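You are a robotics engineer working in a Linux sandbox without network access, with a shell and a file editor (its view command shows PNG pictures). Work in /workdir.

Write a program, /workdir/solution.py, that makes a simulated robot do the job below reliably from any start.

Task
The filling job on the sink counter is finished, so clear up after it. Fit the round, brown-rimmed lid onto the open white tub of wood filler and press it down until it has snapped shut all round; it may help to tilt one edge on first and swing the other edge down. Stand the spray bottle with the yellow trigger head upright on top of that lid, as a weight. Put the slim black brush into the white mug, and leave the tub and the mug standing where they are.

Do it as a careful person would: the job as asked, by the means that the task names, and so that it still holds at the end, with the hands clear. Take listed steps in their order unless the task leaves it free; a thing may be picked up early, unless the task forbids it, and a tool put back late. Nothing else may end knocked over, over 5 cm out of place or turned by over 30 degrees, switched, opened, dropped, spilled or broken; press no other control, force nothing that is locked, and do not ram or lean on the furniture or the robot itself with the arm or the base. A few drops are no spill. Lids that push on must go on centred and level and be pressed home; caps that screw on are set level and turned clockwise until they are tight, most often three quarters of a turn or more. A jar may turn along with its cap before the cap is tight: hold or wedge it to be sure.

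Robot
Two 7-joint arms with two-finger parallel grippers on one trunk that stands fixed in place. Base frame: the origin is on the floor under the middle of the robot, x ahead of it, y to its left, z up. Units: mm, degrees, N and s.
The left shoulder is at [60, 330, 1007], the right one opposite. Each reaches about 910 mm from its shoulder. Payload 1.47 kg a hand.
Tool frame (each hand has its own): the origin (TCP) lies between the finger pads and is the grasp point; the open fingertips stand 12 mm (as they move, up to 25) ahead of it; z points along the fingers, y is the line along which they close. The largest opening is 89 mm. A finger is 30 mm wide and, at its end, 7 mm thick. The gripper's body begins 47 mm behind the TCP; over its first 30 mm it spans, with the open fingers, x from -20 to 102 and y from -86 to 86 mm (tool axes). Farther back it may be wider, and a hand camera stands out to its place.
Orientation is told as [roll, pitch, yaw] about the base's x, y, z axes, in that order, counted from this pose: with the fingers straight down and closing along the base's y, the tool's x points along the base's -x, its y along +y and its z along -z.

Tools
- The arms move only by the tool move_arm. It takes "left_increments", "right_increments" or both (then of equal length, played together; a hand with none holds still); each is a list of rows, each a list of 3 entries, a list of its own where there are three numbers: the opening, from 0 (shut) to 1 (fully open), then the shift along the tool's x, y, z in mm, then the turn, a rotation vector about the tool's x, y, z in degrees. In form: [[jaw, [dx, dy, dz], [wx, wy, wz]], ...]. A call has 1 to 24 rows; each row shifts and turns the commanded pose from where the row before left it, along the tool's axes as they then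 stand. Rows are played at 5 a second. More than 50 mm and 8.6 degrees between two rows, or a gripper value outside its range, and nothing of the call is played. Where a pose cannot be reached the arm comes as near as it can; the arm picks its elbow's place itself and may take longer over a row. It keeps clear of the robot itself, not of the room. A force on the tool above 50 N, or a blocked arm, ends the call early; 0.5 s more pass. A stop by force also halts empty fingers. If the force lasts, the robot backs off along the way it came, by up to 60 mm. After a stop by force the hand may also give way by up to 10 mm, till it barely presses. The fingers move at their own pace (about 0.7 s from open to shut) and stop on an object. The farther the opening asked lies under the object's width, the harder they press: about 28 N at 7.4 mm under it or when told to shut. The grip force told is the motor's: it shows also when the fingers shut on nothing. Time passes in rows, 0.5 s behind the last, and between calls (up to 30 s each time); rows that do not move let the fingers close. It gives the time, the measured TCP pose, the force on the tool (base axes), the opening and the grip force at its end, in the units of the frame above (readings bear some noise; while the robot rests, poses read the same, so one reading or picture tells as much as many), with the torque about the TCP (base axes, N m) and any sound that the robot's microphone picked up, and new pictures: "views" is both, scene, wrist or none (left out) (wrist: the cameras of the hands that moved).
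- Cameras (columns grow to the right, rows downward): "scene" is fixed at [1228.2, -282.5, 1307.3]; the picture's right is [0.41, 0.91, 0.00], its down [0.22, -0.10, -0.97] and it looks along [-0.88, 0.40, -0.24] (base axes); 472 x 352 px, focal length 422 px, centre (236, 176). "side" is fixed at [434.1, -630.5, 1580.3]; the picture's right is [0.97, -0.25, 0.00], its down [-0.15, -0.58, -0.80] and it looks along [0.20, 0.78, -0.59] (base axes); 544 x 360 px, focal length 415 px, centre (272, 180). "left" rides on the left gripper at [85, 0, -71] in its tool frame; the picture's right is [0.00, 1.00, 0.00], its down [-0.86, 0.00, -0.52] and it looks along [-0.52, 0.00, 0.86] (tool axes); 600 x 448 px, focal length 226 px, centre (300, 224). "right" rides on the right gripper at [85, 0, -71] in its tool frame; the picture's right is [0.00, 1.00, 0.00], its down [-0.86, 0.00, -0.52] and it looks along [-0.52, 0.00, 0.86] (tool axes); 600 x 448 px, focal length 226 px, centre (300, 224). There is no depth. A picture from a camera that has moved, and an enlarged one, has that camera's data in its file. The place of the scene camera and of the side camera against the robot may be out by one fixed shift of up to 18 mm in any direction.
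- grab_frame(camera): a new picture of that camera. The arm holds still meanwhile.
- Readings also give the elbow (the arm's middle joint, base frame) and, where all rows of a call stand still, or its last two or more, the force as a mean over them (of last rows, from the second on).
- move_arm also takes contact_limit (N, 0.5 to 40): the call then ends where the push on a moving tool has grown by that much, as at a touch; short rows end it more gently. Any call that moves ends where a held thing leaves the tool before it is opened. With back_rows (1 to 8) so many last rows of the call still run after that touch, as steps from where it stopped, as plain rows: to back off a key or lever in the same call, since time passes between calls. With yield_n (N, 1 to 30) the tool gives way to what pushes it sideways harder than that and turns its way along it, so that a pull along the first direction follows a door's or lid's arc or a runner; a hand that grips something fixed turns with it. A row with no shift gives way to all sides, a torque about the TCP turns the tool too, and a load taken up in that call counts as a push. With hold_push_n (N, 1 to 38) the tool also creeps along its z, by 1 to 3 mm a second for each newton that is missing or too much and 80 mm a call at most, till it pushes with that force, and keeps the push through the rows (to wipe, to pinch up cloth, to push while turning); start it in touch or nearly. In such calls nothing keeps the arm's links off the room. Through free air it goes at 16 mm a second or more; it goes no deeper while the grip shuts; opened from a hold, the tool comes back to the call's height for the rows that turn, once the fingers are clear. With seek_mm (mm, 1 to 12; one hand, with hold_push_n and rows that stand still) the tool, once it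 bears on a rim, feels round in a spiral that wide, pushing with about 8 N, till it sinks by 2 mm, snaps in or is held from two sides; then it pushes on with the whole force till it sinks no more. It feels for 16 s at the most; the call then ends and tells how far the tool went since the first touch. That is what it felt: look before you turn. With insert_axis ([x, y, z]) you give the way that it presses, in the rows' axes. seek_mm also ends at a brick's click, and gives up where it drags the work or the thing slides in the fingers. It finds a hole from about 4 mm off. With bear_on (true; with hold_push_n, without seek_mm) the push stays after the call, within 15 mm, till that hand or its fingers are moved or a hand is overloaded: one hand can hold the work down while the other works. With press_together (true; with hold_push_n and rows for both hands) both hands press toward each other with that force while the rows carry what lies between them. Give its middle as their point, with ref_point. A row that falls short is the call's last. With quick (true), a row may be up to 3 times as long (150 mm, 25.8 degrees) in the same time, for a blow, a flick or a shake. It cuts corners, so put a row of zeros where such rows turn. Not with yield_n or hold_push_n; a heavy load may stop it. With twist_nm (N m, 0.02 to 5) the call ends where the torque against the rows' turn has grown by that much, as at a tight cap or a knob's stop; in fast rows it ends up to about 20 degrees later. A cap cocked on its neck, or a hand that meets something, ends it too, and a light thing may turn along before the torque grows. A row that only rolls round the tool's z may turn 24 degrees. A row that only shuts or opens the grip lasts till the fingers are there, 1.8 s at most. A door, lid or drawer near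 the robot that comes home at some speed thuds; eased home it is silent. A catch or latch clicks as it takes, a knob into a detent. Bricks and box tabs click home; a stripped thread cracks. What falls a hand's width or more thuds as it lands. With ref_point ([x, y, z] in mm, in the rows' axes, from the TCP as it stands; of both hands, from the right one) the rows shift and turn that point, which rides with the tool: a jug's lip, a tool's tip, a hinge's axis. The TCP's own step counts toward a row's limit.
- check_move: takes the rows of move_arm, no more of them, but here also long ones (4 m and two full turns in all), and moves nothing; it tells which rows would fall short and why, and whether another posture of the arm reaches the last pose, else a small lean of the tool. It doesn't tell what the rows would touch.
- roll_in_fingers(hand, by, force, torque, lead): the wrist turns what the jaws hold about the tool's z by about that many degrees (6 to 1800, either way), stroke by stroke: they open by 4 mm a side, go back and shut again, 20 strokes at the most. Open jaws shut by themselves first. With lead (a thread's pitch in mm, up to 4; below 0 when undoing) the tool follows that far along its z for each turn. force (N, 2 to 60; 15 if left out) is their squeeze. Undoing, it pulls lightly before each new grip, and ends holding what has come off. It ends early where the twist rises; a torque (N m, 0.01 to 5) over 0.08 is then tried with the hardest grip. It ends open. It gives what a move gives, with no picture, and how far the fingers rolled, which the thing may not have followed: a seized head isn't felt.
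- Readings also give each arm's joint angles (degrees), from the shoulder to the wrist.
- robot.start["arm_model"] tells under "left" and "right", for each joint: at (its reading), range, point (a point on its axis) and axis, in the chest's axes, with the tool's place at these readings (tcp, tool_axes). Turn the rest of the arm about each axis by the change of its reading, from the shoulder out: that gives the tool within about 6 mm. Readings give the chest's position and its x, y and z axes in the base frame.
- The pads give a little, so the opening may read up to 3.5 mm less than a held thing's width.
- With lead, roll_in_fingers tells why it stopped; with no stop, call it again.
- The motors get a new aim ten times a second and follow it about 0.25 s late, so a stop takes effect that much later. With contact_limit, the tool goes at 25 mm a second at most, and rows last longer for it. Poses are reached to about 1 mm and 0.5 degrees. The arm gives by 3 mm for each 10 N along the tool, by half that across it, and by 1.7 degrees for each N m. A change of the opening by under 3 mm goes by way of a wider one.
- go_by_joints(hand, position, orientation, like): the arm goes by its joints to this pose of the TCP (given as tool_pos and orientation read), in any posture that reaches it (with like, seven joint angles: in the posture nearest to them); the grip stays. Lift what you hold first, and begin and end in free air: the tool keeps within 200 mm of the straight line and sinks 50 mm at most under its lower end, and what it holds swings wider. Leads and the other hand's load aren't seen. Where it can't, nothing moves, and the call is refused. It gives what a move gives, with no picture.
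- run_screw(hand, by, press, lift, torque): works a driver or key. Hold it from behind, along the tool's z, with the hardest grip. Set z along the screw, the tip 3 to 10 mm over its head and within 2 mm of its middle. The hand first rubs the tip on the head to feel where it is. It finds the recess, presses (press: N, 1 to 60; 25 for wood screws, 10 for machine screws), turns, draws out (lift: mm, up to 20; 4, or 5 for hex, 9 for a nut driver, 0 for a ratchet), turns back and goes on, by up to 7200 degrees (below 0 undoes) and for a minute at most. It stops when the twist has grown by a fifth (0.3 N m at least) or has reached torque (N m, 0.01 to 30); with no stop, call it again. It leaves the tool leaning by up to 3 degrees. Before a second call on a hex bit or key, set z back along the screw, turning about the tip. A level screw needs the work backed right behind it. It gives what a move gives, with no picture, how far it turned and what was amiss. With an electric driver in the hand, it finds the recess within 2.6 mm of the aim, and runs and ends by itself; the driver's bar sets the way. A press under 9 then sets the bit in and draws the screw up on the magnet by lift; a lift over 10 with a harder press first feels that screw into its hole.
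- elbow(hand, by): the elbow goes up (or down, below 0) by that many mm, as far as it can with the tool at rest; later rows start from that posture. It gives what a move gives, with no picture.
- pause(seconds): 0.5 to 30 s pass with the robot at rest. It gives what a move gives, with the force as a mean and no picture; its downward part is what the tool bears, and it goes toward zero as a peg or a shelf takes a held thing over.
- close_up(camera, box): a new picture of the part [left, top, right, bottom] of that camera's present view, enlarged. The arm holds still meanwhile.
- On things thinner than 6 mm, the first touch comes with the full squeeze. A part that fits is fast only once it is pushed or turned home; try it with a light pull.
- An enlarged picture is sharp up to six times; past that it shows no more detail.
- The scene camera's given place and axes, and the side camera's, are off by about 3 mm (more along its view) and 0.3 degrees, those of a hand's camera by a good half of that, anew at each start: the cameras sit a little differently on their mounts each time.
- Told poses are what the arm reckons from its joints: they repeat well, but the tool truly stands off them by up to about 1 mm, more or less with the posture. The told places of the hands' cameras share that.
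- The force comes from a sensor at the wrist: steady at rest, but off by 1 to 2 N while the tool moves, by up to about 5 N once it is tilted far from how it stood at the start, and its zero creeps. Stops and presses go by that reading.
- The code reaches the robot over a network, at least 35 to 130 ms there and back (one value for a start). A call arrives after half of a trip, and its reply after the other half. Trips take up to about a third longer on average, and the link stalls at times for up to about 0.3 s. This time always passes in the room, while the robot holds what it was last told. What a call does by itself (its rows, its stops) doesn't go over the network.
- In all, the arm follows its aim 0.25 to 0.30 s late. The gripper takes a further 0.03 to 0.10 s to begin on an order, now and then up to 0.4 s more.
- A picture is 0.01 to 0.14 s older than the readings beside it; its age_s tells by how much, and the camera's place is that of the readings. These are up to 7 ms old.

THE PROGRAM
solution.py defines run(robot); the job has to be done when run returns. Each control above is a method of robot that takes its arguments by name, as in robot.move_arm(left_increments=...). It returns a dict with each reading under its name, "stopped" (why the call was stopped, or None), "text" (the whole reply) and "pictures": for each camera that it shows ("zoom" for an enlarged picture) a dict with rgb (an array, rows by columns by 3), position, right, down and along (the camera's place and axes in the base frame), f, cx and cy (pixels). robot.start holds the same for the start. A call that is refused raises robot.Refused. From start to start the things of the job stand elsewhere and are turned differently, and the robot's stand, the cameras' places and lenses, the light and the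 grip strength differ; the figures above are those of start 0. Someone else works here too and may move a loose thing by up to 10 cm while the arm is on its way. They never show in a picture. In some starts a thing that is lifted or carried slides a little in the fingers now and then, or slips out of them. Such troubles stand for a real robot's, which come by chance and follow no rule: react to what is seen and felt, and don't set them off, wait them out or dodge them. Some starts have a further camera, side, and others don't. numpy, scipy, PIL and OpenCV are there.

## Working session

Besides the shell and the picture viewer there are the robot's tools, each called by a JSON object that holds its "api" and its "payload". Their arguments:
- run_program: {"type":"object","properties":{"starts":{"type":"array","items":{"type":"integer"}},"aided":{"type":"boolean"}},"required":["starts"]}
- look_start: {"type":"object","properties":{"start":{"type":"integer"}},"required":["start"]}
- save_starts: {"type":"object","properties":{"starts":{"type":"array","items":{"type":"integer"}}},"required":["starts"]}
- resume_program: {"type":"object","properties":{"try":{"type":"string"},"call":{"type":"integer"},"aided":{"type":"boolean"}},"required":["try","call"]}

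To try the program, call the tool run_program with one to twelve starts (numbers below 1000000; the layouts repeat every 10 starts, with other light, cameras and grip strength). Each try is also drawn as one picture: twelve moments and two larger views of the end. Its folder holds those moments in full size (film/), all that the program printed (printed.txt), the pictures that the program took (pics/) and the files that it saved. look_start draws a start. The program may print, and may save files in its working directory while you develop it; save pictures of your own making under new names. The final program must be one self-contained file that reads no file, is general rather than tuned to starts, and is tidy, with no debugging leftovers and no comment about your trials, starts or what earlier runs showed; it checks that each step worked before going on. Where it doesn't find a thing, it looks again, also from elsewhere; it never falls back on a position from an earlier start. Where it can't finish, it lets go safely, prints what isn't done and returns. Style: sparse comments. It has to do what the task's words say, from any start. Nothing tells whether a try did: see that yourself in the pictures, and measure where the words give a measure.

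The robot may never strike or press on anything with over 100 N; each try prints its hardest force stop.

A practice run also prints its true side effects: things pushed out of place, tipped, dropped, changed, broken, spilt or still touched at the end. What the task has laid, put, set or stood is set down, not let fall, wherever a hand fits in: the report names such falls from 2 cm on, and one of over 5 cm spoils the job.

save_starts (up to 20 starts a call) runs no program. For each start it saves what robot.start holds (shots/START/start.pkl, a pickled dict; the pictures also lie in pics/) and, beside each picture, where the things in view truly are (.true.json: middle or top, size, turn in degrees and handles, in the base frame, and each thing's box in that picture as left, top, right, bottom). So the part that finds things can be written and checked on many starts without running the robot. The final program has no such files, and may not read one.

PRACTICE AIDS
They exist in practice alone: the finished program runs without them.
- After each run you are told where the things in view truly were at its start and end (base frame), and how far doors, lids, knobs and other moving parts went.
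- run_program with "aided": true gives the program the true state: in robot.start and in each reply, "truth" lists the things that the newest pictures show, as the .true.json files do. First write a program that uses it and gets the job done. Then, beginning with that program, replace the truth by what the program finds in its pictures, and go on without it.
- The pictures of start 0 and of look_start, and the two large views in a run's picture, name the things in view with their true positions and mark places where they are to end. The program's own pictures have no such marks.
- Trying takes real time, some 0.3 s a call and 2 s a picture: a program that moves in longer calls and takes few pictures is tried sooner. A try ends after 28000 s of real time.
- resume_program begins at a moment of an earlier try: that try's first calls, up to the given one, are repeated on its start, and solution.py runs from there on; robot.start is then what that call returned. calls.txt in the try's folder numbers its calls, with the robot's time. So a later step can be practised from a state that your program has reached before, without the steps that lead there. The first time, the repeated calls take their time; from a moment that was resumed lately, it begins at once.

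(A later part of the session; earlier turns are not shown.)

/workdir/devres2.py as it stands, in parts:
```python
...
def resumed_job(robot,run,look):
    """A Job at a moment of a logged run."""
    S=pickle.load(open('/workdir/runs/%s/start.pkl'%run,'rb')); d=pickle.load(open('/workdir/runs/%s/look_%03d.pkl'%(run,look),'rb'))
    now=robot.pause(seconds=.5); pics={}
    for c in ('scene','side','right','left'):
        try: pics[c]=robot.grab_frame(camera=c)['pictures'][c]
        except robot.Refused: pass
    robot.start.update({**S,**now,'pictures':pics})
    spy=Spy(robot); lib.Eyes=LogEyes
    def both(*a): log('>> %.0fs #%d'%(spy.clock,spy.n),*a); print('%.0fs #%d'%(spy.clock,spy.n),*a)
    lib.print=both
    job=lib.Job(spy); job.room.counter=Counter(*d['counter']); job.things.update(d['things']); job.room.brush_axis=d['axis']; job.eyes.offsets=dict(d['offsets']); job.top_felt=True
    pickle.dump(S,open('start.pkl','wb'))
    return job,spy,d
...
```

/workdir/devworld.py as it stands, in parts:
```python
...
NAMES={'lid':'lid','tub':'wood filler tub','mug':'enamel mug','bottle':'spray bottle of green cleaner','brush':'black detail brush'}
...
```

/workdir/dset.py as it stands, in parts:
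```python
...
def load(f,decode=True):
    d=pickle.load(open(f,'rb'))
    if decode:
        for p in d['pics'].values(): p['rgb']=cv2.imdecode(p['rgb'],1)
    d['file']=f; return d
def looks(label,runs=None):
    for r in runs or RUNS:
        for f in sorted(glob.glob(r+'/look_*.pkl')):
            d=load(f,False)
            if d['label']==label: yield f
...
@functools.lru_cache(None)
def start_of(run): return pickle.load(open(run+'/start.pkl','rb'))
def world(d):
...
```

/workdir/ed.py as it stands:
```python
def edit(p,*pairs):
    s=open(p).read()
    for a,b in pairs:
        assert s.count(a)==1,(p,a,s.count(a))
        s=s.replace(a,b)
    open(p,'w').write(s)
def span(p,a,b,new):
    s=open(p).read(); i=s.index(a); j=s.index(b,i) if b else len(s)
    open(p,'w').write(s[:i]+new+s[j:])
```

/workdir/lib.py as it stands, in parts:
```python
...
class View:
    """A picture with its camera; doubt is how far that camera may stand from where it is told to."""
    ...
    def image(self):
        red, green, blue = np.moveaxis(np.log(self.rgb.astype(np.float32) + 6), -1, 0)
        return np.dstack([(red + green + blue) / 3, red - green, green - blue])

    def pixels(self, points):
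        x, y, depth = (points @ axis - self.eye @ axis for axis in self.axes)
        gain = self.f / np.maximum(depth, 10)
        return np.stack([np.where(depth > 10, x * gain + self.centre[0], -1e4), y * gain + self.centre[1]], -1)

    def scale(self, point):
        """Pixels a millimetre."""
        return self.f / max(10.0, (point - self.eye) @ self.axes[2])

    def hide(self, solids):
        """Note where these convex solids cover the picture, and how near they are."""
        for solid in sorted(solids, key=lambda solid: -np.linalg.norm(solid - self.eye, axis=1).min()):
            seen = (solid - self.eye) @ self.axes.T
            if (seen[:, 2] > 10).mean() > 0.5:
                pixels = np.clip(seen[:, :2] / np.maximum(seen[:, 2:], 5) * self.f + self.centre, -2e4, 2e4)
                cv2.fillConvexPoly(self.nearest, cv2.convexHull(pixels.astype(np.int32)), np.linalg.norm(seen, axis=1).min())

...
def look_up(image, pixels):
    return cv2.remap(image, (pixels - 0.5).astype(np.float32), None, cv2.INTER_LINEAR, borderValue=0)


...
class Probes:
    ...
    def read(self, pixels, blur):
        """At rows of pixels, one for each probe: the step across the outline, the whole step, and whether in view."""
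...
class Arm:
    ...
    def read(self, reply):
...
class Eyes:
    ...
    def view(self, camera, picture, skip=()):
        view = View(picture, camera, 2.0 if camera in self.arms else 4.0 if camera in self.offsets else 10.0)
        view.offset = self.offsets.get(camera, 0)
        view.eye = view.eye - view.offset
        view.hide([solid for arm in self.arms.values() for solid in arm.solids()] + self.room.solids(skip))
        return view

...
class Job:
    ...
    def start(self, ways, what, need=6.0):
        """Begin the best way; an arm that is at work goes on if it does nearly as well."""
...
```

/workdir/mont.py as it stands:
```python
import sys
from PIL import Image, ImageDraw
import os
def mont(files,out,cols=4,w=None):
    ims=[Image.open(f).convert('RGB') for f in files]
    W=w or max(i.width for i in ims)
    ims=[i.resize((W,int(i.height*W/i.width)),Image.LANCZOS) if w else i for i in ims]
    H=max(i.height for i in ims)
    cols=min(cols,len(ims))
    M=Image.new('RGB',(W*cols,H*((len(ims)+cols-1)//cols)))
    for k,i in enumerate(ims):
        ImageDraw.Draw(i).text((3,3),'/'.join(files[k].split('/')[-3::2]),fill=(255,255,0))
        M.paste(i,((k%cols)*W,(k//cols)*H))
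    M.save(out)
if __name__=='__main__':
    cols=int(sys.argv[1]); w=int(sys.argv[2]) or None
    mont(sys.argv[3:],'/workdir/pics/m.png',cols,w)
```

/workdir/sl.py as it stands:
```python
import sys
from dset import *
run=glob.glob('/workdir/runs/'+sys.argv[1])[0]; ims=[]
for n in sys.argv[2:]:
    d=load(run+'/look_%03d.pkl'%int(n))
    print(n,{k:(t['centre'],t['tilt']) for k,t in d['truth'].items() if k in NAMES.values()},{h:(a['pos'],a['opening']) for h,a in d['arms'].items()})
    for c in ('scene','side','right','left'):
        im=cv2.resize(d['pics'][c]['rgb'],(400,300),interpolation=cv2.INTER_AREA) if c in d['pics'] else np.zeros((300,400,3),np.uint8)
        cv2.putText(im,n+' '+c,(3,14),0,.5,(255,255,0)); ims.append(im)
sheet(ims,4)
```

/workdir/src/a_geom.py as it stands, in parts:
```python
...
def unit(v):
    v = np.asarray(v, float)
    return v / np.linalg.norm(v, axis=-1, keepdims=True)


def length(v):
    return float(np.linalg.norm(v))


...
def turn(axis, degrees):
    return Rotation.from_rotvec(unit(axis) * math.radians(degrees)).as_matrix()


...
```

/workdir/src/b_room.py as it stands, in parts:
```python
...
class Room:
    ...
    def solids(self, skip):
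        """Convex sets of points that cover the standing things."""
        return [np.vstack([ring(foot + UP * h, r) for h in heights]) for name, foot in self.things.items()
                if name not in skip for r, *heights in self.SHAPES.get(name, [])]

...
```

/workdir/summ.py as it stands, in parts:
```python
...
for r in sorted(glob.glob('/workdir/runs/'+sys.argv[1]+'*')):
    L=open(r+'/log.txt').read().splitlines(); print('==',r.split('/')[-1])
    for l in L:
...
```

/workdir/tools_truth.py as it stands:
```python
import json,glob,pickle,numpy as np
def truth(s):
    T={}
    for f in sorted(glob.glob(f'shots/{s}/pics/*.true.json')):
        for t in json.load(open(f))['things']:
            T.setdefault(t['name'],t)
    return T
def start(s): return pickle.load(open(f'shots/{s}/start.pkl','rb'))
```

```bash
cd /workdir && cat > t_inmug.py <<'E'
from dset import *
import re,sys
def shaft_shares(view, rim, bearings, slopes):
    axes = np.array([turn(UP, b) @ turn([0, 1, 0], -s)[:, 0] for b in bearings for s in slopes])
    rests = rim + unit(axes * [1, 1, 0]) * 36
    points = rests[:, None] + axes[:, None] * np.linspace(-14, 34, 9)[:, None]
    across = unit(np.cross(axes, rim - view.eye))[:, None]
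    blur = max(0.5, 0.8*view.scale(rim))
    light = cv2.GaussianBlur(view.image[..., 0], (0, 0), blur)
    bands = np.array([look_up(light, view.pixels(points + across * off)) for off in np.arange(-12, 13, 2)])
    seen = look_up(view.nearest, view.pixels(points)) > length(rim - view.eye)
    best = 0
    for k in (4,5,6,7,8):
        contrast = np.minimum(bands[k - 4], bands[k + 4]) - bands[k-1:k + 2].max(0)
        best = np.maximum(best, (np.clip(contrast / 0.4, 0, 1) * seen).mean(1))
    return best
items=[]
for r in sorted(glob.glob('/workdir/runs/0[2-4]*')):
    try: L=open(r+'/log.txt').read()
    except: continue
    for m in re.finditer(r'L(\d+) brush_in_mug \w+ (\S+)',L): items.append((r+'/look_%03d.pkl'%int(m[1]),float(m[2])))
    for f in looks('handle',[r]): items.append((f,None))
for f,old in items:
    if not os.path.exists(os.path.dirname(f)+'/start.pkl'): continue
    d=load(f); 
    if not d['pics']: continue
    room,arms=world(d); rim=d['things']['mug']+UP*MUG_H
    vs=[]
    for c,p in d['pics'].items():
        v=View(p,c); v.eye=v.eye-d['offsets'].get(c,0); v.hide(arms[0].solids()+arms[1].solids()+room.solids(('mug','brush'))); vs.append(v)
    sh=np.array([shaft_shares(v,rim,range(0,360,5),(40,48,56,64)) for v in vs]); i=sh.sum(0).argmax()
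    t=d['truth'].get(NAMES['brush']); inm=t and t['centre'][2]>975
    if old is not None or sh.sum(0).max()>.75: print(f[14:].replace('/look_',' ')[:-4],old,'in' if inm else 'out',np.round(sh.sum(0).max(),2),np.round(sh[:,i],2),np.round(np.sort(sh,0)[-2].max(),2) if len(vs)>1 else '')
E
OMP_NUM_THREADS=1 python t_inmug.py
```

```text
025_start20 048 1.99 in 3.04 [1.  0.9 0.9 0.2] 0.95
026_start21 060 1.26 in 1.71 [0.8 0.9 0.  0.1] 0.75
026_start22 039 2.07 in 3.08 [1.  1.  0.6 0.6] 1.0
026_start24 043 1.5 in 2.27 [0.8 0.3 0.8 0.3] 0.78
026_start27 224 2.03 in 3.12 [0.6 0.7 1.  0.8] 0.85
026_start33 039 2.16 in 3.17 [1.  0.9 0.9 0.5] 0.89
026_start35 039 1.61 in 1.97 [0.4 0.4 0.8 0.3] 0.79
035_start10 047 1.5 in 1.67 [0.1 0.3 0.6 0.6] 0.58
035_start2 037 0.57 out 1.09 [0.  0.  0.1 1. ] 0.24
035_start21 043 2.26 in 3.48 [0.8 1.  0.9 0.8] 0.9
035_start27 046 1.58 in 2.38 [0.  0.6 1.  0.8] 0.84
035_start36 044 2.27 in 3.52 [0.9 0.8 0.9 0.9] 0.91
035_start4 040 1.08 in 1.41 [0.1 0.4 0.5 0.4] 0.5
036_start2 059 0.66 out 1.19 [0.1 0.1 0.  1. ] 0.21
036_start2 072 2.23 out 3.34 [1.  0.9 0.6 0.9] 0.89
036_start2 006 None out 1.13 [0.  0.1 0.1 1. ] 0.23
036_start2 053 None out 1.16 [0.1 0.  0.  1. ] 0.19
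036_start2 060 None out 1.2 [0.1 0.1 0.1 1. ] 0.17
036_start41 045 1.77 in 2.75 [1.  1.  0.8 0. ] 1.0
036_start41 006 None out 0.87 [0.1 0.1 0.2 0.5] 0.22
036_start43 037 2.44 in 3.81 [0.9 0.9 1.  1. ] 0.97
036_start44 043 1.65 in 2.81 [0.4 0.4 1.  1. ] 0.96
036_start44 006 None out 0.85 [0.1 0.2 0.1 0.4] 0.27
036_start45 041 1.7 in 2.71 [1.  0.  1.  0.8] 0.98
036_start45 006 None out 0.92 [0.1 0.1 0.1 0.6] 0.24
036_start48 039 1.67 in 2.72 [0.  1.  0.8 1. ] 0.96
045_start101 052 1.01 out 0.73 [0.1 0.2 0.1 0.3] 0.2
045_start105 042 0.95 out 0.71 [0.4 0.  0.  0.3] 0.32
045_start105 004 None out 0.79 [0.2 0.3 0.1 0.3] 0.27
045_start56 110 1.52 in 3.16 [1.  0.9 0.8 0.5] 0.91
045_start56 004 None out 0.87 [0.1 0.1 0.2 0.5] 0.24
045_start57 042 1.68 in 2.58 [0.  0.8 0.9 0.9] 0.89
045_start57 006 None out 0.93 [0.1 0.3 0.1 0.5] 0.26
045_start58 051 1.78 in 2.67 [0.2 0.6 0.9 1. ] 0.96
045_start59 096 1.59 in 2.13 [0.6 0.3 0.9 0.3] 0.57
045_start59 004 None out 1.2 [0.2 0.1 0.  0.9] 0.28
```

```bash
cd /workdir && export OMP_NUM_THREADS=1; python sl.py 035_start4 40; cp pics/m.png pics/a.png; python sl.py 035_start10 47; cp pics/m.png pics/b.png; python sl.py 045_start59 96; cp pics/m.png pics/c.png; python mont.py 1 0 pics/a.png pics/b.png pics/c.png
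```

```text
40 {'wood filler tub': ([419.0, -568.0, 990.0], 0), 'spray bottle of green cleaner': ([418.0, -567.0, 1158.0], 0), 'lid': ([419.0, -567.0, 1034.0], 0), 'black detail brush': ([555.0, -527.0, 1002.0], 64), 'enamel mug': ([560.0, -523.0, 985.0], 0)} {'right': (array([ 256.6, -493.9, 1327.2]), 21.7), 'left': (array([ 228.8,  123.5, 1373.3]), 88.7)}
47 {'wood filler tub': ([680.0, -107.0, 990.0], 0), 'spray bottle of green cleaner': ([678.0, -110.0, 1157.0], 0), 'lid': ([680.0, -107.0, 1033.0], 0), 'black detail brush': ([757.0, 14.0, 1001.0], 92), 'enamel mug': ([768.0, 24.0, 985.0], 0)} {'right': (array([ 319.5, -273.9, 1357.2]), 76.0), 'left': (array([ 310.3,  238.9, 1362.4]), 21.7)}
96 {'wood filler tub': ([625.0, -143.0, 990.0], 0), 'spray bottle of green cleaner': ([578.0, 181.0, 1064.0], 0), 'lid': ([616.0, -142.0, 1037.0], 6), 'black detail brush': ([755.0, -14.0, 1002.0], 70), 'enamel mug': ([728.0, 4.0, 985.0], 0)} {'right': (array([ 315.4, -258.5, 1352.4]), 26.0), 'left': (array([ 309.8,  241.6, 1357.1]), 21.6)}
```

View /workdir/pics/m.png

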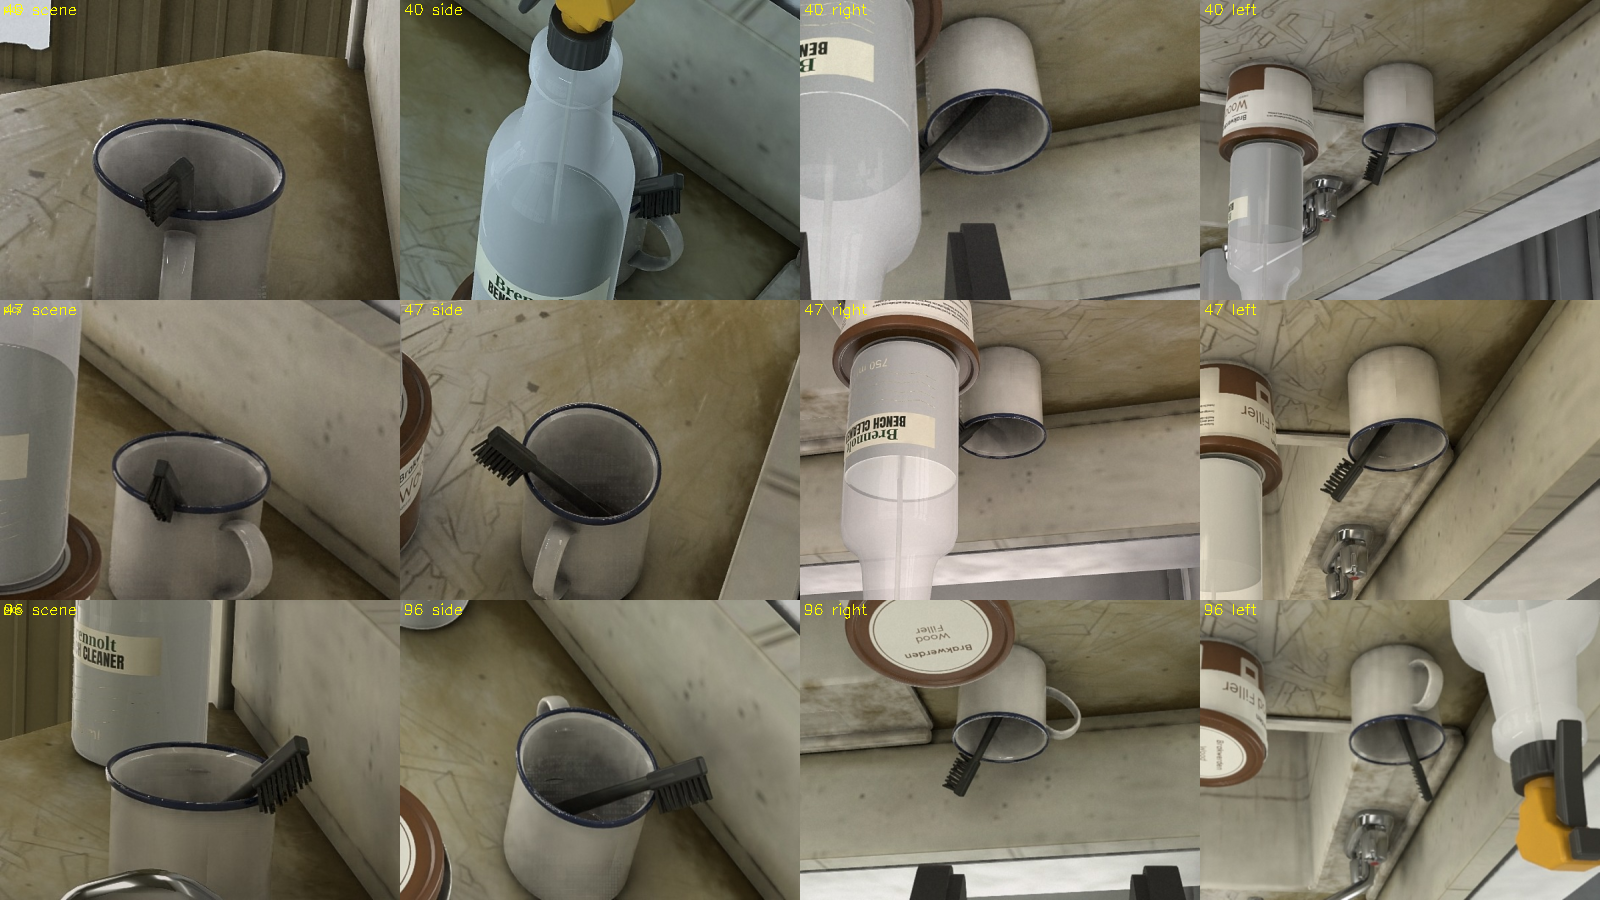

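```bash
cd /workdir && cat > t_inmug2.py <<'E'
from dset import *
import re,sys
def shares(view, rim, lo, wide, need, slack):
    axes = np.array([turn(UP, b) @ turn([0, 1, 0], -s)[:, 0] for b in range(0,360,5) for s in (40,48,56,64)])
    points = (rim + unit(axes * [1, 1, 0]) * 36)[:, None] + axes[:, None] * np.linspace(lo, 32, 9)[:, None]
    across = unit(np.cross(axes, rim - view.eye))[:, None]
    light = cv2.GaussianBlur(view.image[..., 0], (0, 0), max(0.5, view.scale(rim)))
    offs=np.arange(-30, 31, 2)
    bands = np.array([look_up(light, view.pixels(points + across * off)) for off in offs])
    seen = look_up(view.nearest, view.pixels(points)) > length(rim - view.eye)
    best = 0
    for k in range(15-slack,16+slack):
        contrast = np.minimum(bands[k - wide:k-3].max(0), bands[k + 4:k+wide+1].max(0)) - bands[k-1:k + 2].max(0)
        best = np.maximum(best, (np.clip((contrast-need[0]) / (need[1]-need[0]), 0, 1) * seen).mean(1))
    return best
items=[]
for r in sorted(glob.glob('/workdir/runs/0[2-4]*')):
    try: L=open(r+'/log.txt').read()
    except: continue
    for m in re.finditer(r'L(\d+) brush_in_mug \w+ (\S+)',L): items.append((r+'/look_%03d.pkl'%int(m[1]),float(m[2])))
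    for f in looks('handle',[r]): items.append((f,None))
V=[(-14,4,(0,.4),2),(-14,11,(0.1,.5),2),(-4,11,(0.1,.5),2),(-4,11,(0.2,.5),2),(-4,11,(0.3,.6),2),(4,11,(0.2,.5),2),(-4,11,(0.2,.5),1)]
res={v:([],[]) for v in V}
for f,old in items:
    if not os.path.exists(os.path.dirname(f)+'/start.pkl'): continue
    d=load(f)
    if len(d['pics'])<2: continue
    room,arms=world(d); rim=d['things']['mug']+UP*MUG_H
    vs=[]
    for c,p in d['pics'].items():
        v=View(p,c); v.eye=v.eye-d['offsets'].get(c,0); v.hide(arms[0].solids()+arms[1].solids()+room.solids(('mug','brush'))); vs.append(v)
    inm=old is not None and old>1.05
    for var in V:
        sh=np.array([shares(v,rim,*var) for v in vs]); ns=[i for i,v in enumerate(vs) if v.camera!='side']
        res[var][inm].append((np.sort(sh,0)[-2].max(),np.sort(sh[ns],0)[-2].max() if len(ns)>1 else np.nan))
for var,(o,i) in res.items():
    o,i=np.array(o),np.array(i)
    print(var,len(o),len(i),'out',np.sort(o[:,0])[-4:].round(2).tolist(),'in',np.sort(i[:,0])[:4].round(2).tolist(),'no side',np.sort(i[:,1])[:5].round(2).tolist())
E
OMP_NUM_THREADS=1 python t_inmug2.py
```

```text
(-14, 4, (0, 0.4), 2) 18 22 out [0.2800000011920929, 0.2800000011920929, 0.28999999165534973, 0.33000001311302185] in [0.4699999988079071, 0.49000000953674316, 0.6200000047683716, 0.7799999713897705] no side [0.46000000834465027, 0.4699999988079071, 0.49000000953674316, 0.49000000953674316, 0.5600000023841858]
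(-14, 11, (0.1, 0.5), 2) 18 22 out [0.6000000238418579, 0.6100000143051147, 0.6200000047683716, 0.8199999928474426] in [0.8399999737739563, 0.9599999785423279, 0.9700000286102295, 0.9900000095367432] no side [0.6800000071525574, 0.7699999809265137, 0.8199999928474426, 0.8500000238418579, 0.8700000047683716]
(-4, 11, (0.1, 0.5), 2) 18 22 out [0.6700000166893005, 0.6800000071525574, 0.6899999976158142, 0.8299999833106995] in [0.8799999952316284, 0.9900000095367432, 1.0, 1.0] no side [0.6499999761581421, 0.7300000190734863, 0.9399999976158142, 0.9599999785423279, 0.9900000095367432]
(-4, 11, (0.2, 0.5), 2) 18 22 out [0.5899999737739563, 0.5899999737739563, 0.6600000262260437, 0.7799999713897705] in [0.8500000238418579, 0.9900000095367432, 1.0, 1.0] no side [0.6499999761581421, 0.6700000166893005, 0.9300000071525574, 0.9399999976158142, 0.9800000190734863]
(-4, 11, (0.3, 0.6), 2) 18 22 out [0.4399999976158142, 0.44999998807907104, 0.5, 0.5] in [0.6700000166893005, 0.9200000166893005, 0.9599999785423279, 0.9599999785423279] no side [0.5799999833106995, 0.6100000143051147, 0.800000011920929, 0.8100000023841858, 0.8899999856948853]
(4, 11, (0.2, 0.5), 2) 18 22 out [0.6399999856948853, 0.6800000071525574, 0.6899999976158142, 0.7900000214576721] in [0.8899999856948853, 0.949999988079071, 1.0, 1.0] no side [0.6200000047683716, 0.6700000166893005, 0.9200000166893005, 0.949999988079071, 0.9800000190734863]
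(-4, 11, (0.2, 0.5), 1) 18 22 out [0.5799999833106995, 0.5899999737739563, 0.6600000262260437, 0.6899999976158142] in [0.6700000166893005, 0.9900000095367432, 1.0, 1.0] no side [0.5600000023841858, 0.6299999952316284, 0.9100000262260437, 0.9300000071525574, 0.9300000071525574]
```

```bash
cd /workdir && python - <<'E'
from ed import *
edit('t_inmug2.py',("def shares(view, rim, lo, wide, need, slack):","def shares(view, rim, lo, wide, need, slack, ab=0):"),
("        best = np.maximum(best, (np.clip((contrast","        if ab: contrast=np.minimum(contrast,np.percentile(light,ab)-bands[k-1:k + 2].max(0))\n        best = np.maximum(best, (np.clip((contrast"),
("V=[(-14,4,(0,.4),2),(-14,11,(0.1,.5),2),(-4,11,(0.1,.5),2),(-4,11,(0.2,.5),2),(-4,11,(0.3,.6),2),(4,11,(0.2,.5),2),(-4,11,(0.2,.5),1)]","V=[(-4,11,(0.3,.6),2),(-4,11,(0.4,.6),2),(-4,11,(0.4,.7),2),(-14,11,(0.35,.6),2),(-4,11,(0.3,.6),2,50),(-4,11,(0.4,.6),2,50),(-4,11,(0.2,.5),2,35),(-10,11,(0.3,.5),2,50),(-10,11,(0.3,.5),3,50)]"),
("o,i=np.array(o),np.array(i)","o,i=np.array(o,float),np.array(i,float)"))
E
OMP_NUM_THREADS=1 python t_inmug2.py
```

```text
(-4, 11, (0.3, 0.6), 2) 18 22 out [0.44, 0.45, 0.5, 0.5] in [0.67, 0.92, 0.96, 0.96] no side [0.58, 0.61, 0.8, 0.81, 0.89]
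(-4, 11, (0.4, 0.6), 2) 18 22 out [0.3, 0.4, 0.43, 0.47] in [0.6, 0.89, 0.93, 0.94] no side [0.56, 0.58, 0.77, 0.78, 0.84]
(-4, 11, (0.4, 0.7), 2) 18 22 out [0.26, 0.36, 0.37, 0.4] in [0.56, 0.81, 0.87, 0.87] no side [0.51, 0.56, 0.64, 0.7, 0.74]
(-14, 11, (0.35, 0.6), 2) 18 22 out [0.33, 0.33, 0.34, 0.34] in [0.67, 0.85, 0.89, 0.94] no side [0.56, 0.65, 0.67, 0.71, 0.77]
(-4, 11, (0.3, 0.6), 2, 50) 18 22 out [0.39, 0.39, 0.41, 0.44] in [0.67, 0.92, 0.96, 0.96] no side [0.58, 0.61, 0.8, 0.81, 0.89]
(-4, 11, (0.4, 0.6), 2, 50) 18 22 out [0.3, 0.3, 0.32, 0.43] in [0.6, 0.89, 0.93, 0.94] no side [0.53, 0.58, 0.77, 0.78, 0.84]
(-4, 11, (0.2, 0.5), 2, 35) 18 22 out [0.48, 0.52, 0.58, 0.59] in [0.85, 0.99, 1.0, 1.0] no side [0.65, 0.65, 0.92, 0.93, 0.98]
(-10, 11, (0.3, 0.5), 2, 50) 18 22 out [0.44, 0.44, 0.45, 0.58] in [0.71, 0.96, 1.0, 1.0] no side [0.67, 0.67, 0.84, 0.87, 0.87]
(-10, 11, (0.3, 0.5), 3, 50) 18 22 out [0.44, 0.45, 0.45, 0.62] in [0.88, 0.97, 1.0, 1.0] no side [0.67, 0.7, 0.85, 0.87, 0.87]
```

```bash
cd /workdir && grep -n "" runs/045_start56/log.txt | sed -n '/swing/,$p' | sed -E 's/ +/ /g' | cut -c1-170 | head -70; cat runs/045_start56/printed.txt | head -30; ls runs/045_start56 | grep -v look_
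```

```text
48:>> 298s #284 swing [9.2 2.5 0. ] True 48.4
49:>> 300s #286 swing [6.5 2. 0. ] True 48.4
50:>> 303s #288 swing [3.8 4. 0. ] True 48.4
51:>> 305s #290 swing [15.5 7.2 0. ] True 48.4
52:>> 308s #292 swing [8.1 5.7 0. ] True 48.4
53:>> 312s #294 swing [15.8 4.9 0. ] True 48.4
54:>> 314s #296 swing [18.7 2.8 0. ] True 48.4
55: 314s #299 L37 lid 16 [ 654.5 -139.4 1027.3] moved 2 merit 1.33 sc73/74 ri78/100 si59/87 err [ 4.5 -2.4 -1. ] 0.1s
56: 323s #306 L38 lid 16 [ 654.2 -139.3 1027.3] moved 2 merit 0.57 sc49/74 ri45/96 le0/20 si39/79 err [ 4.2 -2.3 -1. ] 0.2s
57:>> 323s #306 down [-19.4 -2.5 2. ]
58: 334s #316 L39 lid 16 [ 653.4 -138.8 1027.3] moved 1 merit 1.00 sc34/37 ri46/63 le53/67 si29/48 err [ 3.4 -1.8 -1. ] 0.2s
59: 334s #320 L40 bottle 16 [ 635.9 -142.9 1036.8] moved 18 merit 1.43 sc80/100 ri25/39 le59/100 si80/100 err [ 3.9 -0.9 -1.2] 0.2s
60: 334s #324 L41 bottle 130 [ 636.1 -142.5 1036.8] moved 17 merit 1.41 sc81/100 ri25/39 le49/100 si86/100 err [ 4.1 -0.5 -1.2] 2.6s
61: 334s #328 L42 bottle 16 [ 636. -142.6 1036.8] moved 0 merit 1.33 sc79/100 ri25/39 le49/100 si80/100 err [ 4. -0.6 -1.2] 0.1s
62:>> 334s #328 the bottle does not stand on the middle of the lid
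63: 334s #332 L43 tub 16 [ 655.5 -139.9 944.8] moved 2 merit 0.87 sc65/70 ri32/41 le39/48 si10/50 err [ 5.5 -2.9 -0.2] 0.2s
64: 334s #336 L44 mug 16 [777.8 -47.7 944.8] moved 0 merit 1.62 sc81/97 ri22/25 le88/100 si53/57 err [ 4.2 -0.9 -0.2] 0.2s
65: 334s #340 L45 bottle 16 [ 636.1 -142.6 1036.8] moved 0 merit 1.34 sc80/100 ri25/39 le49/100 si80/100 err [ 4.1 -0.6 -1.2] 0.2s
66: 334s #344 L46 lid 16 [ 653.5 -138.7 1027.3] moved 0 merit 1.20 sc44/44 ri45/62 le60/66 si38/53 err [ 3.5 -1.7 -1. ] 0.1s
67: 334s #348 L47 bottle 16 [ 636.1 -142.5 1036.8] moved 0 merit 1.34 sc80/100 ri25/39 le50/100 si80/100 err [ 4.1 -0.5 -1.2] 0.2s
68: 334s #352 L48 mug 16 [778. -47.7 944.8] moved 0 merit 1.64 sc81/96 ri24/25 le88/100 si52/56 err [ 4.4 -0.9 -0.2] 0.1s
69: 355s #360 L49 bottle 16 [ 635.6 -141.8 1036.8] moved 1 merit 1.57 sc80/100 ri25/39 le72/100 si80/100 err [ 3.6 0.2 -1.2] 0.2s
70: 358s #366 L50 bottle 16 [ 635.3 -141.8 1036.8] moved 0 merit 1.59 sc81/100 ri25/39 le73/100 si80/100 err [ 3.3 0.2 -1.2] 0.2s
71: 361s #371 L51 bottle 16 [ 635.5 -141.8 1036.8] moved 0 merit 1.52 sc81/100 ri25/39 le64/93 si80/100 err [ 3.5 0.2 -1.2] 0.2s
72: 363s #376 L52 bottle 16 [ 635.8 -141.8 1036.8] moved 0 merit 1.55 sc81/100 ri25/39 le65/83 si80/100 err [ 3.8 0.2 -1.2] 0.1s
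73:>> 370s #381 swing [-4.9 -2.7 0. ] True 47.3
74:>> 372s #383 swing [ 0.2 -2.3 0. ] True 47.3
75: 372s #386 L53 lid 16 [ 654.5 -139.6 1027.3] moved 1 merit 0.82 sc42/42 ri48/62 si37/49 err [ 4.5 -2.6 -1. ] 0.1s
76: 376s #390 L54 lid 16 [ 654.6 -139.6 1027.3] moved 1 merit 0.78 sc42/42 ri46/62 si34/49 err [ 4.6 -2.6 -1. ] 0.1s
77:>> 376s #390 down [ 0. -0.4 48.7]
78: heard 399 thud, thud, thud, thud
79: 394s #405 L55 lid 16 [ 653.6 -139. 1027.3] moved 0 merit 1.22 sc36/36 ri48/63 le64/72 si42/57 err [ 3.6 -2. -1. ] 0.1s
80: 394s #409 L56 bottle 16 None None 0.1s
81: 394s #413 L57 bottle 130 [ 631.2 -240.9 944.8] moved 105 merit -0.12 sc43/100 ri11/100 le0/100 si28/100 err [ 237.2 -130.9 956.8] tilt 90 2.2s
82: 394s #417 L58 bottle 16 None None 0.1s
83: 394s #421 L59 bottle 380 [ 629.1 -241.1 944.8] moved 208 merit -0.07 sc50/100 ri11/100 le0/100 si25/100 err [ 235.1 -131.1 956.8] tilt 90 6.5s
84: 407s #427 L60 bottle 16 None None 0.1s
85: 407s #431 L61 bottle 380 [ 466.7 -131.4 1036.8] moved 91 merit 0.20 sc20/52 ri8/19 le29/57 si0/0 err [ 72.7 -21.4 1048.8] tilt 90 7.8s
86: 407s #435 L62 bottle 16 [ 469.7 -123.1 1036.8] moved 9 merit -0.03 sc18/73 ri6/14 le16/73 si0/0 err [ 75.7 -13.1 1048.8] tilt 90 0.1s
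87: 421s #442 L63 bottle 16 None None 0.1s
88: 421s #446 L64 bottle 380 [ 453.3 -233.4 944.8] moved 186 merit 0.06 sc45/100 ri34/100 le0/0 si2/100 err [ 59.3 -123.4 956.8] tilt 90 5.8s
89: 431s #452 L65 bottle 16 None None 0.1s
90: 431s #456 L66 bottle 380 [ 462.1 -258.8 944.8] moved 207 merit 0.01 sc50/100 ri0/0 le15/100 si5/100 err [ 68.1 -148.8 956.8] tilt 90 6.3s
91: 443s #462 L67 bottle 16 None None 0.1s
92: 443s #466 L68 bottle 380 [ 450.3 -235. 944.8] moved 189 merit 0.11 sc49/100 ri35/100 le12/44 si2/100 err [ 56.3 -125. 956.8] tilt 90 7.1s
93: 454s #471 L69 bottle 16 None None 0.1s
94: 454s #475 L70 bottle 380 [ 507.8 -358.8 944.8] moved 298 merit 0.02 sc32/67 ri4/46 le0/0 si18/100 err [ 113.8 -248.8 956.8] tilt 90 6.9s
95: 465s #481 L71 bottle 16 None None 0.0s
96: 465s #485 L72 bottle 380 [ 572.7 257.2 1036.8] moved 322 merit 0.02 sc43/100 ri1/41 le0/0 si8/73 err [ 178.7 367.2 1048.8] tilt 90 7.7s
97:>> 475s #486 the bottle is nowhere to be seen
98: 475s #490 L73 tub 16 [ 655.6 -140.3 944.8] moved 2 merit 0.82 sc62/67 ri29/38 le38/44 si8/50 err [ 5.6 -3.3 -0.2] 0.1s
99: 475s #494 L74 mug 16 [778.3 -48.2 944.8] moved 1 merit 1.66 sc83/100 ri28/28 le92/100 si45/48 err [ 4.7 -1.4 -0.2] 0.1s
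100: 475s #498 L75 bottle 16 None None 0.1s
101: 475s #502 L76 bottle 130 [ 757.1 -87.6 1036.8] moved 116 merit -0.19 sc16/100 ri0/0 le32/100 si0/100 err [ 363.1 22.4 1048.8] tilt 90 1.6s
102: 475s #506 L77 lid 16 [ 653.7 -139. 1027.3] moved 0 merit 1.31 sc44/44 ri50/63 le66/75 si41/57 err [ 3.7 -2. -1. ] 0.1s
103: 475s #510 L78 bottle 16 None None 0.1s
104: 475s #514 L79 bottle 130 [ 756.6 -87. 1036.8] moved 115 merit -0.18 sc16/100 ri0/0 le33/100 si0/100 err [ 362.6 23. 1048.8] tilt 90 1.8s
105: 475s #518 L80 bottle 16 None None 0.1s
106: 475s #522 L81 bottle 380 [ 453. -230.9 944.8] moved 184 merit -0.03 sc53/100 ri26/100 le6/100 si4/100 err [ 59. -120.9 956.8] tilt 90 7.1s
107: 492s #528 L82 bottle 16 None None 0.1s
108: 492s #532 L83 bottle 380 [ 466.4 -131. 1036.8] moved 91 merit 0.20 sc21/52 ri6/17 le28/53 si0/0 err [ 72.4 -21. 1048.8] tilt 90 7.5s
109: 492s #536 L84 bottle 16 [ 469.4 -123.3 1036.8] moved 8 merit -0.05 sc20/100 ri6/14 le16/71 si0/0 err [ 75.4 -13.3 1048.8] tilt 90 0.2s
110: 506s #543 L85 bottle 16 None None 0.1s
111: 506s #547 L86 bottle 380 [ 453. -231.3 944.8] moved 185 merit 0.02 sc48/100 ri22/100 le0/0 si4/100 err [ 59. -121.3 956.8] tilt 90 7.4s
112: 519s #553 L87 bottle 16 None None 0.1s
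113: 519s #557 L88 bottle 380 [ 453.2 -229.5 944.8] moved 183 merit -0.10 sc48/100 ri0/30 le6/100 si4/100 err [ 59.2 -119.5 956.8] tilt 90 6.1s
114: 530s #562 L89 bottle 16 None None 0.1s
115: 530s #566 L90 bottle 380 [ 449.8 -232.5 944.8] moved 187 merit -0.01 sc49/100 ri20/100 le10/48 si3/100 err [ 55.8 -122.5 956.8] tilt 90 7.8s
116: 544s #572 L91 bottle 16 None None 0.1s
117: 544s #576 L92 bottle 380 [ 442.4 -237.8 1036.8] moved 195 merit 0.03 sc0/0 ri20/60 le0/0 si0/0 err [ 48.4 -127.8 1048.8] tilt 90 5.3s
334s #328 the bottle does not stand on the middle of the lid
475s #486 the bottle is nowhere to be seen
563s #588 the bottle is nowhere to be seen
623s #670 Not done: standing the bottle on the lid.
end 623s 670 calls
calls.txt
film
film.png
log.txt
pics
printed.txt
solution.py
start.pkl
```

```bash
cd /workdir && export OMP_NUM_THREADS=1; sed -n '370,402p' runs/045_start56/calls.txt | cut -c1-150; python sl.py 045_start56 38 53 54; for r in runs/0[2-4]*; do [ -f $r/log.txt ] && grep -q " down " $r/log.txt && { echo -n "${r#runs/}: "; grep -E "swing| down " $r/log.txt | sed -E 's/.*swing \[ *([-0-9.]+) +([-0-9.]+).*/(\1,\2)/; s/.*down (.*)/DOWN\1/' | tr '\n' ' ' | cut -c1-260; echo; }; done
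```

```text
370 360.9 s close_up
371 361.0 s close_up
372 362.9 s move_arm
373 363.0 s close_up
374 363.1 s close_up
375 363.1 s close_up
376 363.2 s close_up
377 364.5 s pause
378 366.1 s move_arm
379 367.4 s move_arm
380 369.0 s move_arm
381 370.1 s pause
382 371.2 s move_arm
383 372.3 s pause
384 372.4 s close_up
385 372.5 s close_up
386 372.6 s close_up
387 376.0 s move_arm
388 376.1 s close_up
389 376.2 s close_up
390 376.3 s close_up
391 377.8 s move_arm
392 379.1 s move_arm
393 380.5 s move_arm
394 381.9 s move_arm
395 383.3 s move_arm
396 384.5 s pause
397 386.9 s move_arm
398 388.7 s go_by_joints
399 390.3 s go_by_joints
400 392.0 s go_by_joints
401 393.6 s go_by_joints
402 393.7 s close_up
38 {'wood filler tub': ([650.0, -137.0, 990.0], 0), 'spray bottle of green cleaner': ([631.0, -142.0, 1157.0], 0), 'lid': ([650.0, -137.0, 1033.0], 0), 'black detail brush': ([584.0, -13.0, 949.0], 1), 'enamel mug': ([771.0, -32.0, 985.0], 0)} {'right': (array([ 316.7, -264.7, 1355.7]), 0.0), 'left': (array([ 623.5, -141.1, 1222.8]), 48.4)}
53 {'wood filler tub': ([650.0, -137.0, 990.0], 0), 'spray bottle of green cleaner': ([650.0, -140.0, 1235.0], 0), 'lid': ([650.0, -137.0, 1033.0], 0), 'black detail brush': ([584.0, -13.0, 949.0], 1), 'enamel mug': ([771.0, -32.0, 985.0], 0)} {'right': (array([ 316.7, -264.7, 1355.7]), 0.0), 'left': (array([ 642.9, -139.1, 1305.6]), 47.3)}
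54 {'wood filler tub': ([650.0, -137.0, 990.0], 0), 'spray bottle of green cleaner': ([651.0, -140.0, 1194.0], 1), 'lid': ([650.0, -137.0, 1033.0], 0), 'black detail brush': ([584.0, -13.0, 949.0], 1), 'enamel mug': ([771.0, -32.0, 985.0], 0)} {'right': (array([ 316.7, -264.7, 1355.7]), 0.0), 'left': (array([ 643.5, -139.4, 1269.5]), 45.9)}
025_start20: (-0.6,-1.6) (-0.5,-1.8) (-0.5,-3.5) (-0.3,-3.5) (-0.3,-3.5) (-1.9,-3.6) DOWN[0.2 0.1 1.3] 

026_start22: (-0.5,-1.3) (-0.5,-3.2) (-3.2,-2.9) (-2.9,-2.5) (-3.5,-2.4) (-0.5,-1.9) DOWN[-0.8 -0.7  1.1] 

026_start24: (1.8,1.4) (-0.4,-1.4) (6.1,4.2) (-2.2,-1.2) (1.2,1.1) (4.3,4.4) DOWN[-0.3  0.1  2.8] 

026_start33: (0.4,0.6) (-1.3,-0.9) (2.4,2.6) (-1.1,-0.9) (-1.1,0.8) (4.3,0.7) DOWN[ 0.2 -0.9 18.5] 

026_start35: (-12.,-4.8) (-13.3,-4.7) (-9.8,-1.) (-2.1,-2.6) (-11.6,-0.9) (-5.3,1.1) DOWN[-0.2  0.4  0.7] 

035_start10: (-7.7,-4.2) (1.1,0.8) (1.1,-0.4) (-9.3,-5.4) (-9.5,-2.7) (-7.9,-4.9) DOWN[-0.3 -0.9  2.3] 

035_start2: (6.5,1.) (2.7,-0.8) (4.9,-0.2) (11.7,2.2) (12.5,-0.8) (14.4,-2.8) DOWN[-0.1  0.3  1.3] 

035_start21: (1.7,-1.7) (3.8,5.9) (3.4,2.) (3.4,4.4) (2.9,4.4) (4.3,2.6) (8.5,9.3) DOWN[ 0.1 -0.5  4. ] 

035_start27: (0.1,-0.9) (-1.5,0.7) (-1.6,-1.4) (-1.5,-1.5) (-1.4,0.5) (-3.4,-0.9) (0.3,-0.7) (1.9,-2.1) DOWN[-0.4 -0.   2.6] 

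035_start36: (5.7,1.5) (2.2,1.5) (5.6,0.4) (9.6,1.2) (1.9,1.7) (-1.8,0.6) DOWN[-0.1 -0.4  1.4] 

035_start4: (4.5,3.5) (-7.9,-4.1) (-6.9,-1.1) (-6.5,-3.2) (-6.6,-1.) (-4.7,-2.1) DOWN[-1.  -0.3  5.1] 

036_start2: DOWNin the fingers 

036_start41: (1.3,0.6) (-1.4,0.6) (-0.8,0.5) (3.2,2.4) (1.2,2.2) (-0.,0.4) (-2.1,-1.5) DOWN[-0.7 -0.9  1. ] 

036_start43: (0.2,1.2) (0.2,1.3) (2.4,1.3) (0.3,1.6) (4.,2.) (4.3,2.2) (4.,1.7) DOWN[ 0.2 -0.5  1.4] 

036_start44: (-1.9,-1.8) (-3.7,-1.8) (3.,1.1) (0.5,0.3) (2.7,-0.3) (4.6,2.5) DOWN[-0.4 -0.2  2.3] 

036_start45: (-3.5,-1.1) (9.8,2.6) (9.3,1.5) (-2.6,-0.2) (0.4,-0.9) (3.9,0.8) DOWN[0.3 0.1 1.1] 

036_start48: (-0.2,-1.5) (-1.5,1.) (-0.8,-2.2) (-2.2,-7.1) (-1.6,-5.1) (-0.8,-1.4) DOWN[ 0.  -0.3  4.8] 

045_start101: (-0.3,-3.4) (-2.1,-5.2) (-0.4,0.1) (-3.9,-5.2) (-2.3,-5.1) (-0.8,-1.7) (-2.7,-4.9) (-1.,-3.1) DOWN[0.4 0.  6.9] 

045_start105: (9.1,5.5) (7.3,2.1) (5.4,3.6) (9.1,3.4) (0.3,-0.6) (2.7,-0.8) (-1.1,-2.3) DOWN[-0.5 -0.8  1.1] 

045_start56: (9.2,2.5) (6.5,2.) (3.8,4.) (15.5,7.2) (8.1,5.7) (15.8,4.9) (18.7,2.8) DOWN[-19.4  -2.5   2. ] (-4.9,-2.7) (0.2,-2.3) DOWN[ 0.  -0.4 48.7] 

045_start57: (2.6,6.1) (0.3,4.2) (-1.,-1.2) (2.4,4.) (-3.,-4.6) (-1.5,-4.4) (3.4,4.5) DOWN[ 0.6 -0.5  1.2] 

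045_start58: (3.1,3.7) (-0.4,1.9) (1.4,3.7) (1.7,5.9) (1.3,3.8) (-0.4,3.6) (-0.5,1.9) DOWN[-0.8 -1.   3.3] 
```

View /workdir/pics/m.png

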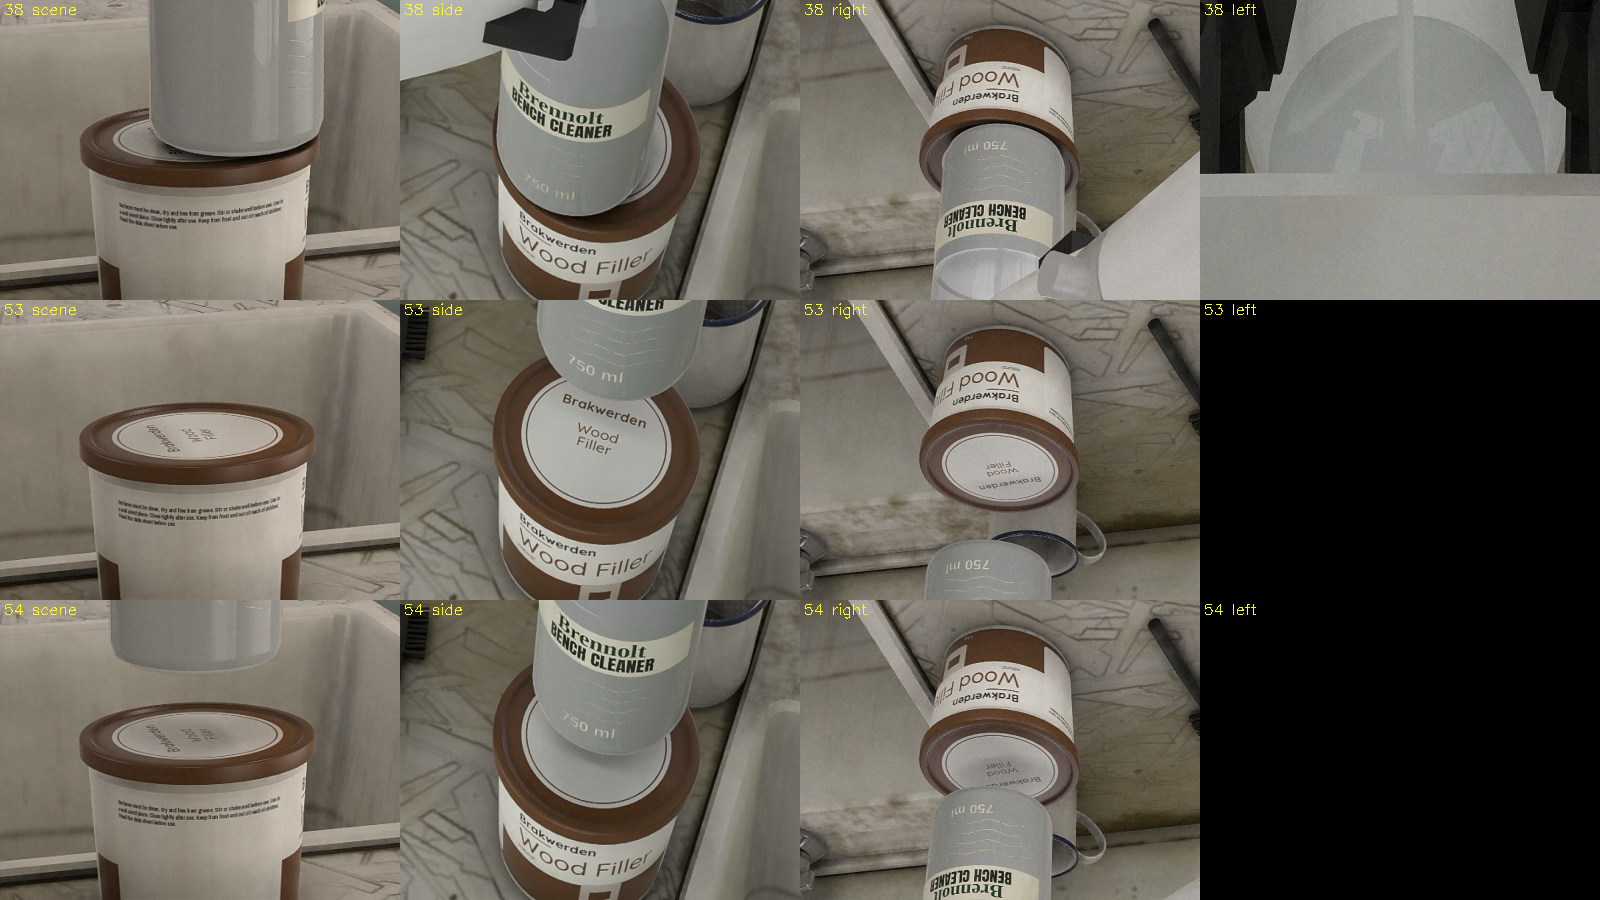

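```bash
cd /workdir && cat > solution.py <<'E'
import numpy as np
def run(robot):
    np.set_printoptions(precision=3,suppress=True)
    print(robot.start['text'][:900])
    for s in (.6,.6,.6,.6,.6,.6,2,2,2,.6,.6,.6):
        r=robot.pause(seconds=s); print(s,r['left_ft_force'],r['left_moment'],r['left_opening'])
    for i in range(3):
        r=robot.move_arm(left_increments=[[0,[0,0,0],[0,0,0]]]*6); print(r['left_ft_force'],r['left_moment'],r['left_opening'])
    print(r['text'])
E
```

```text
(no output)
```

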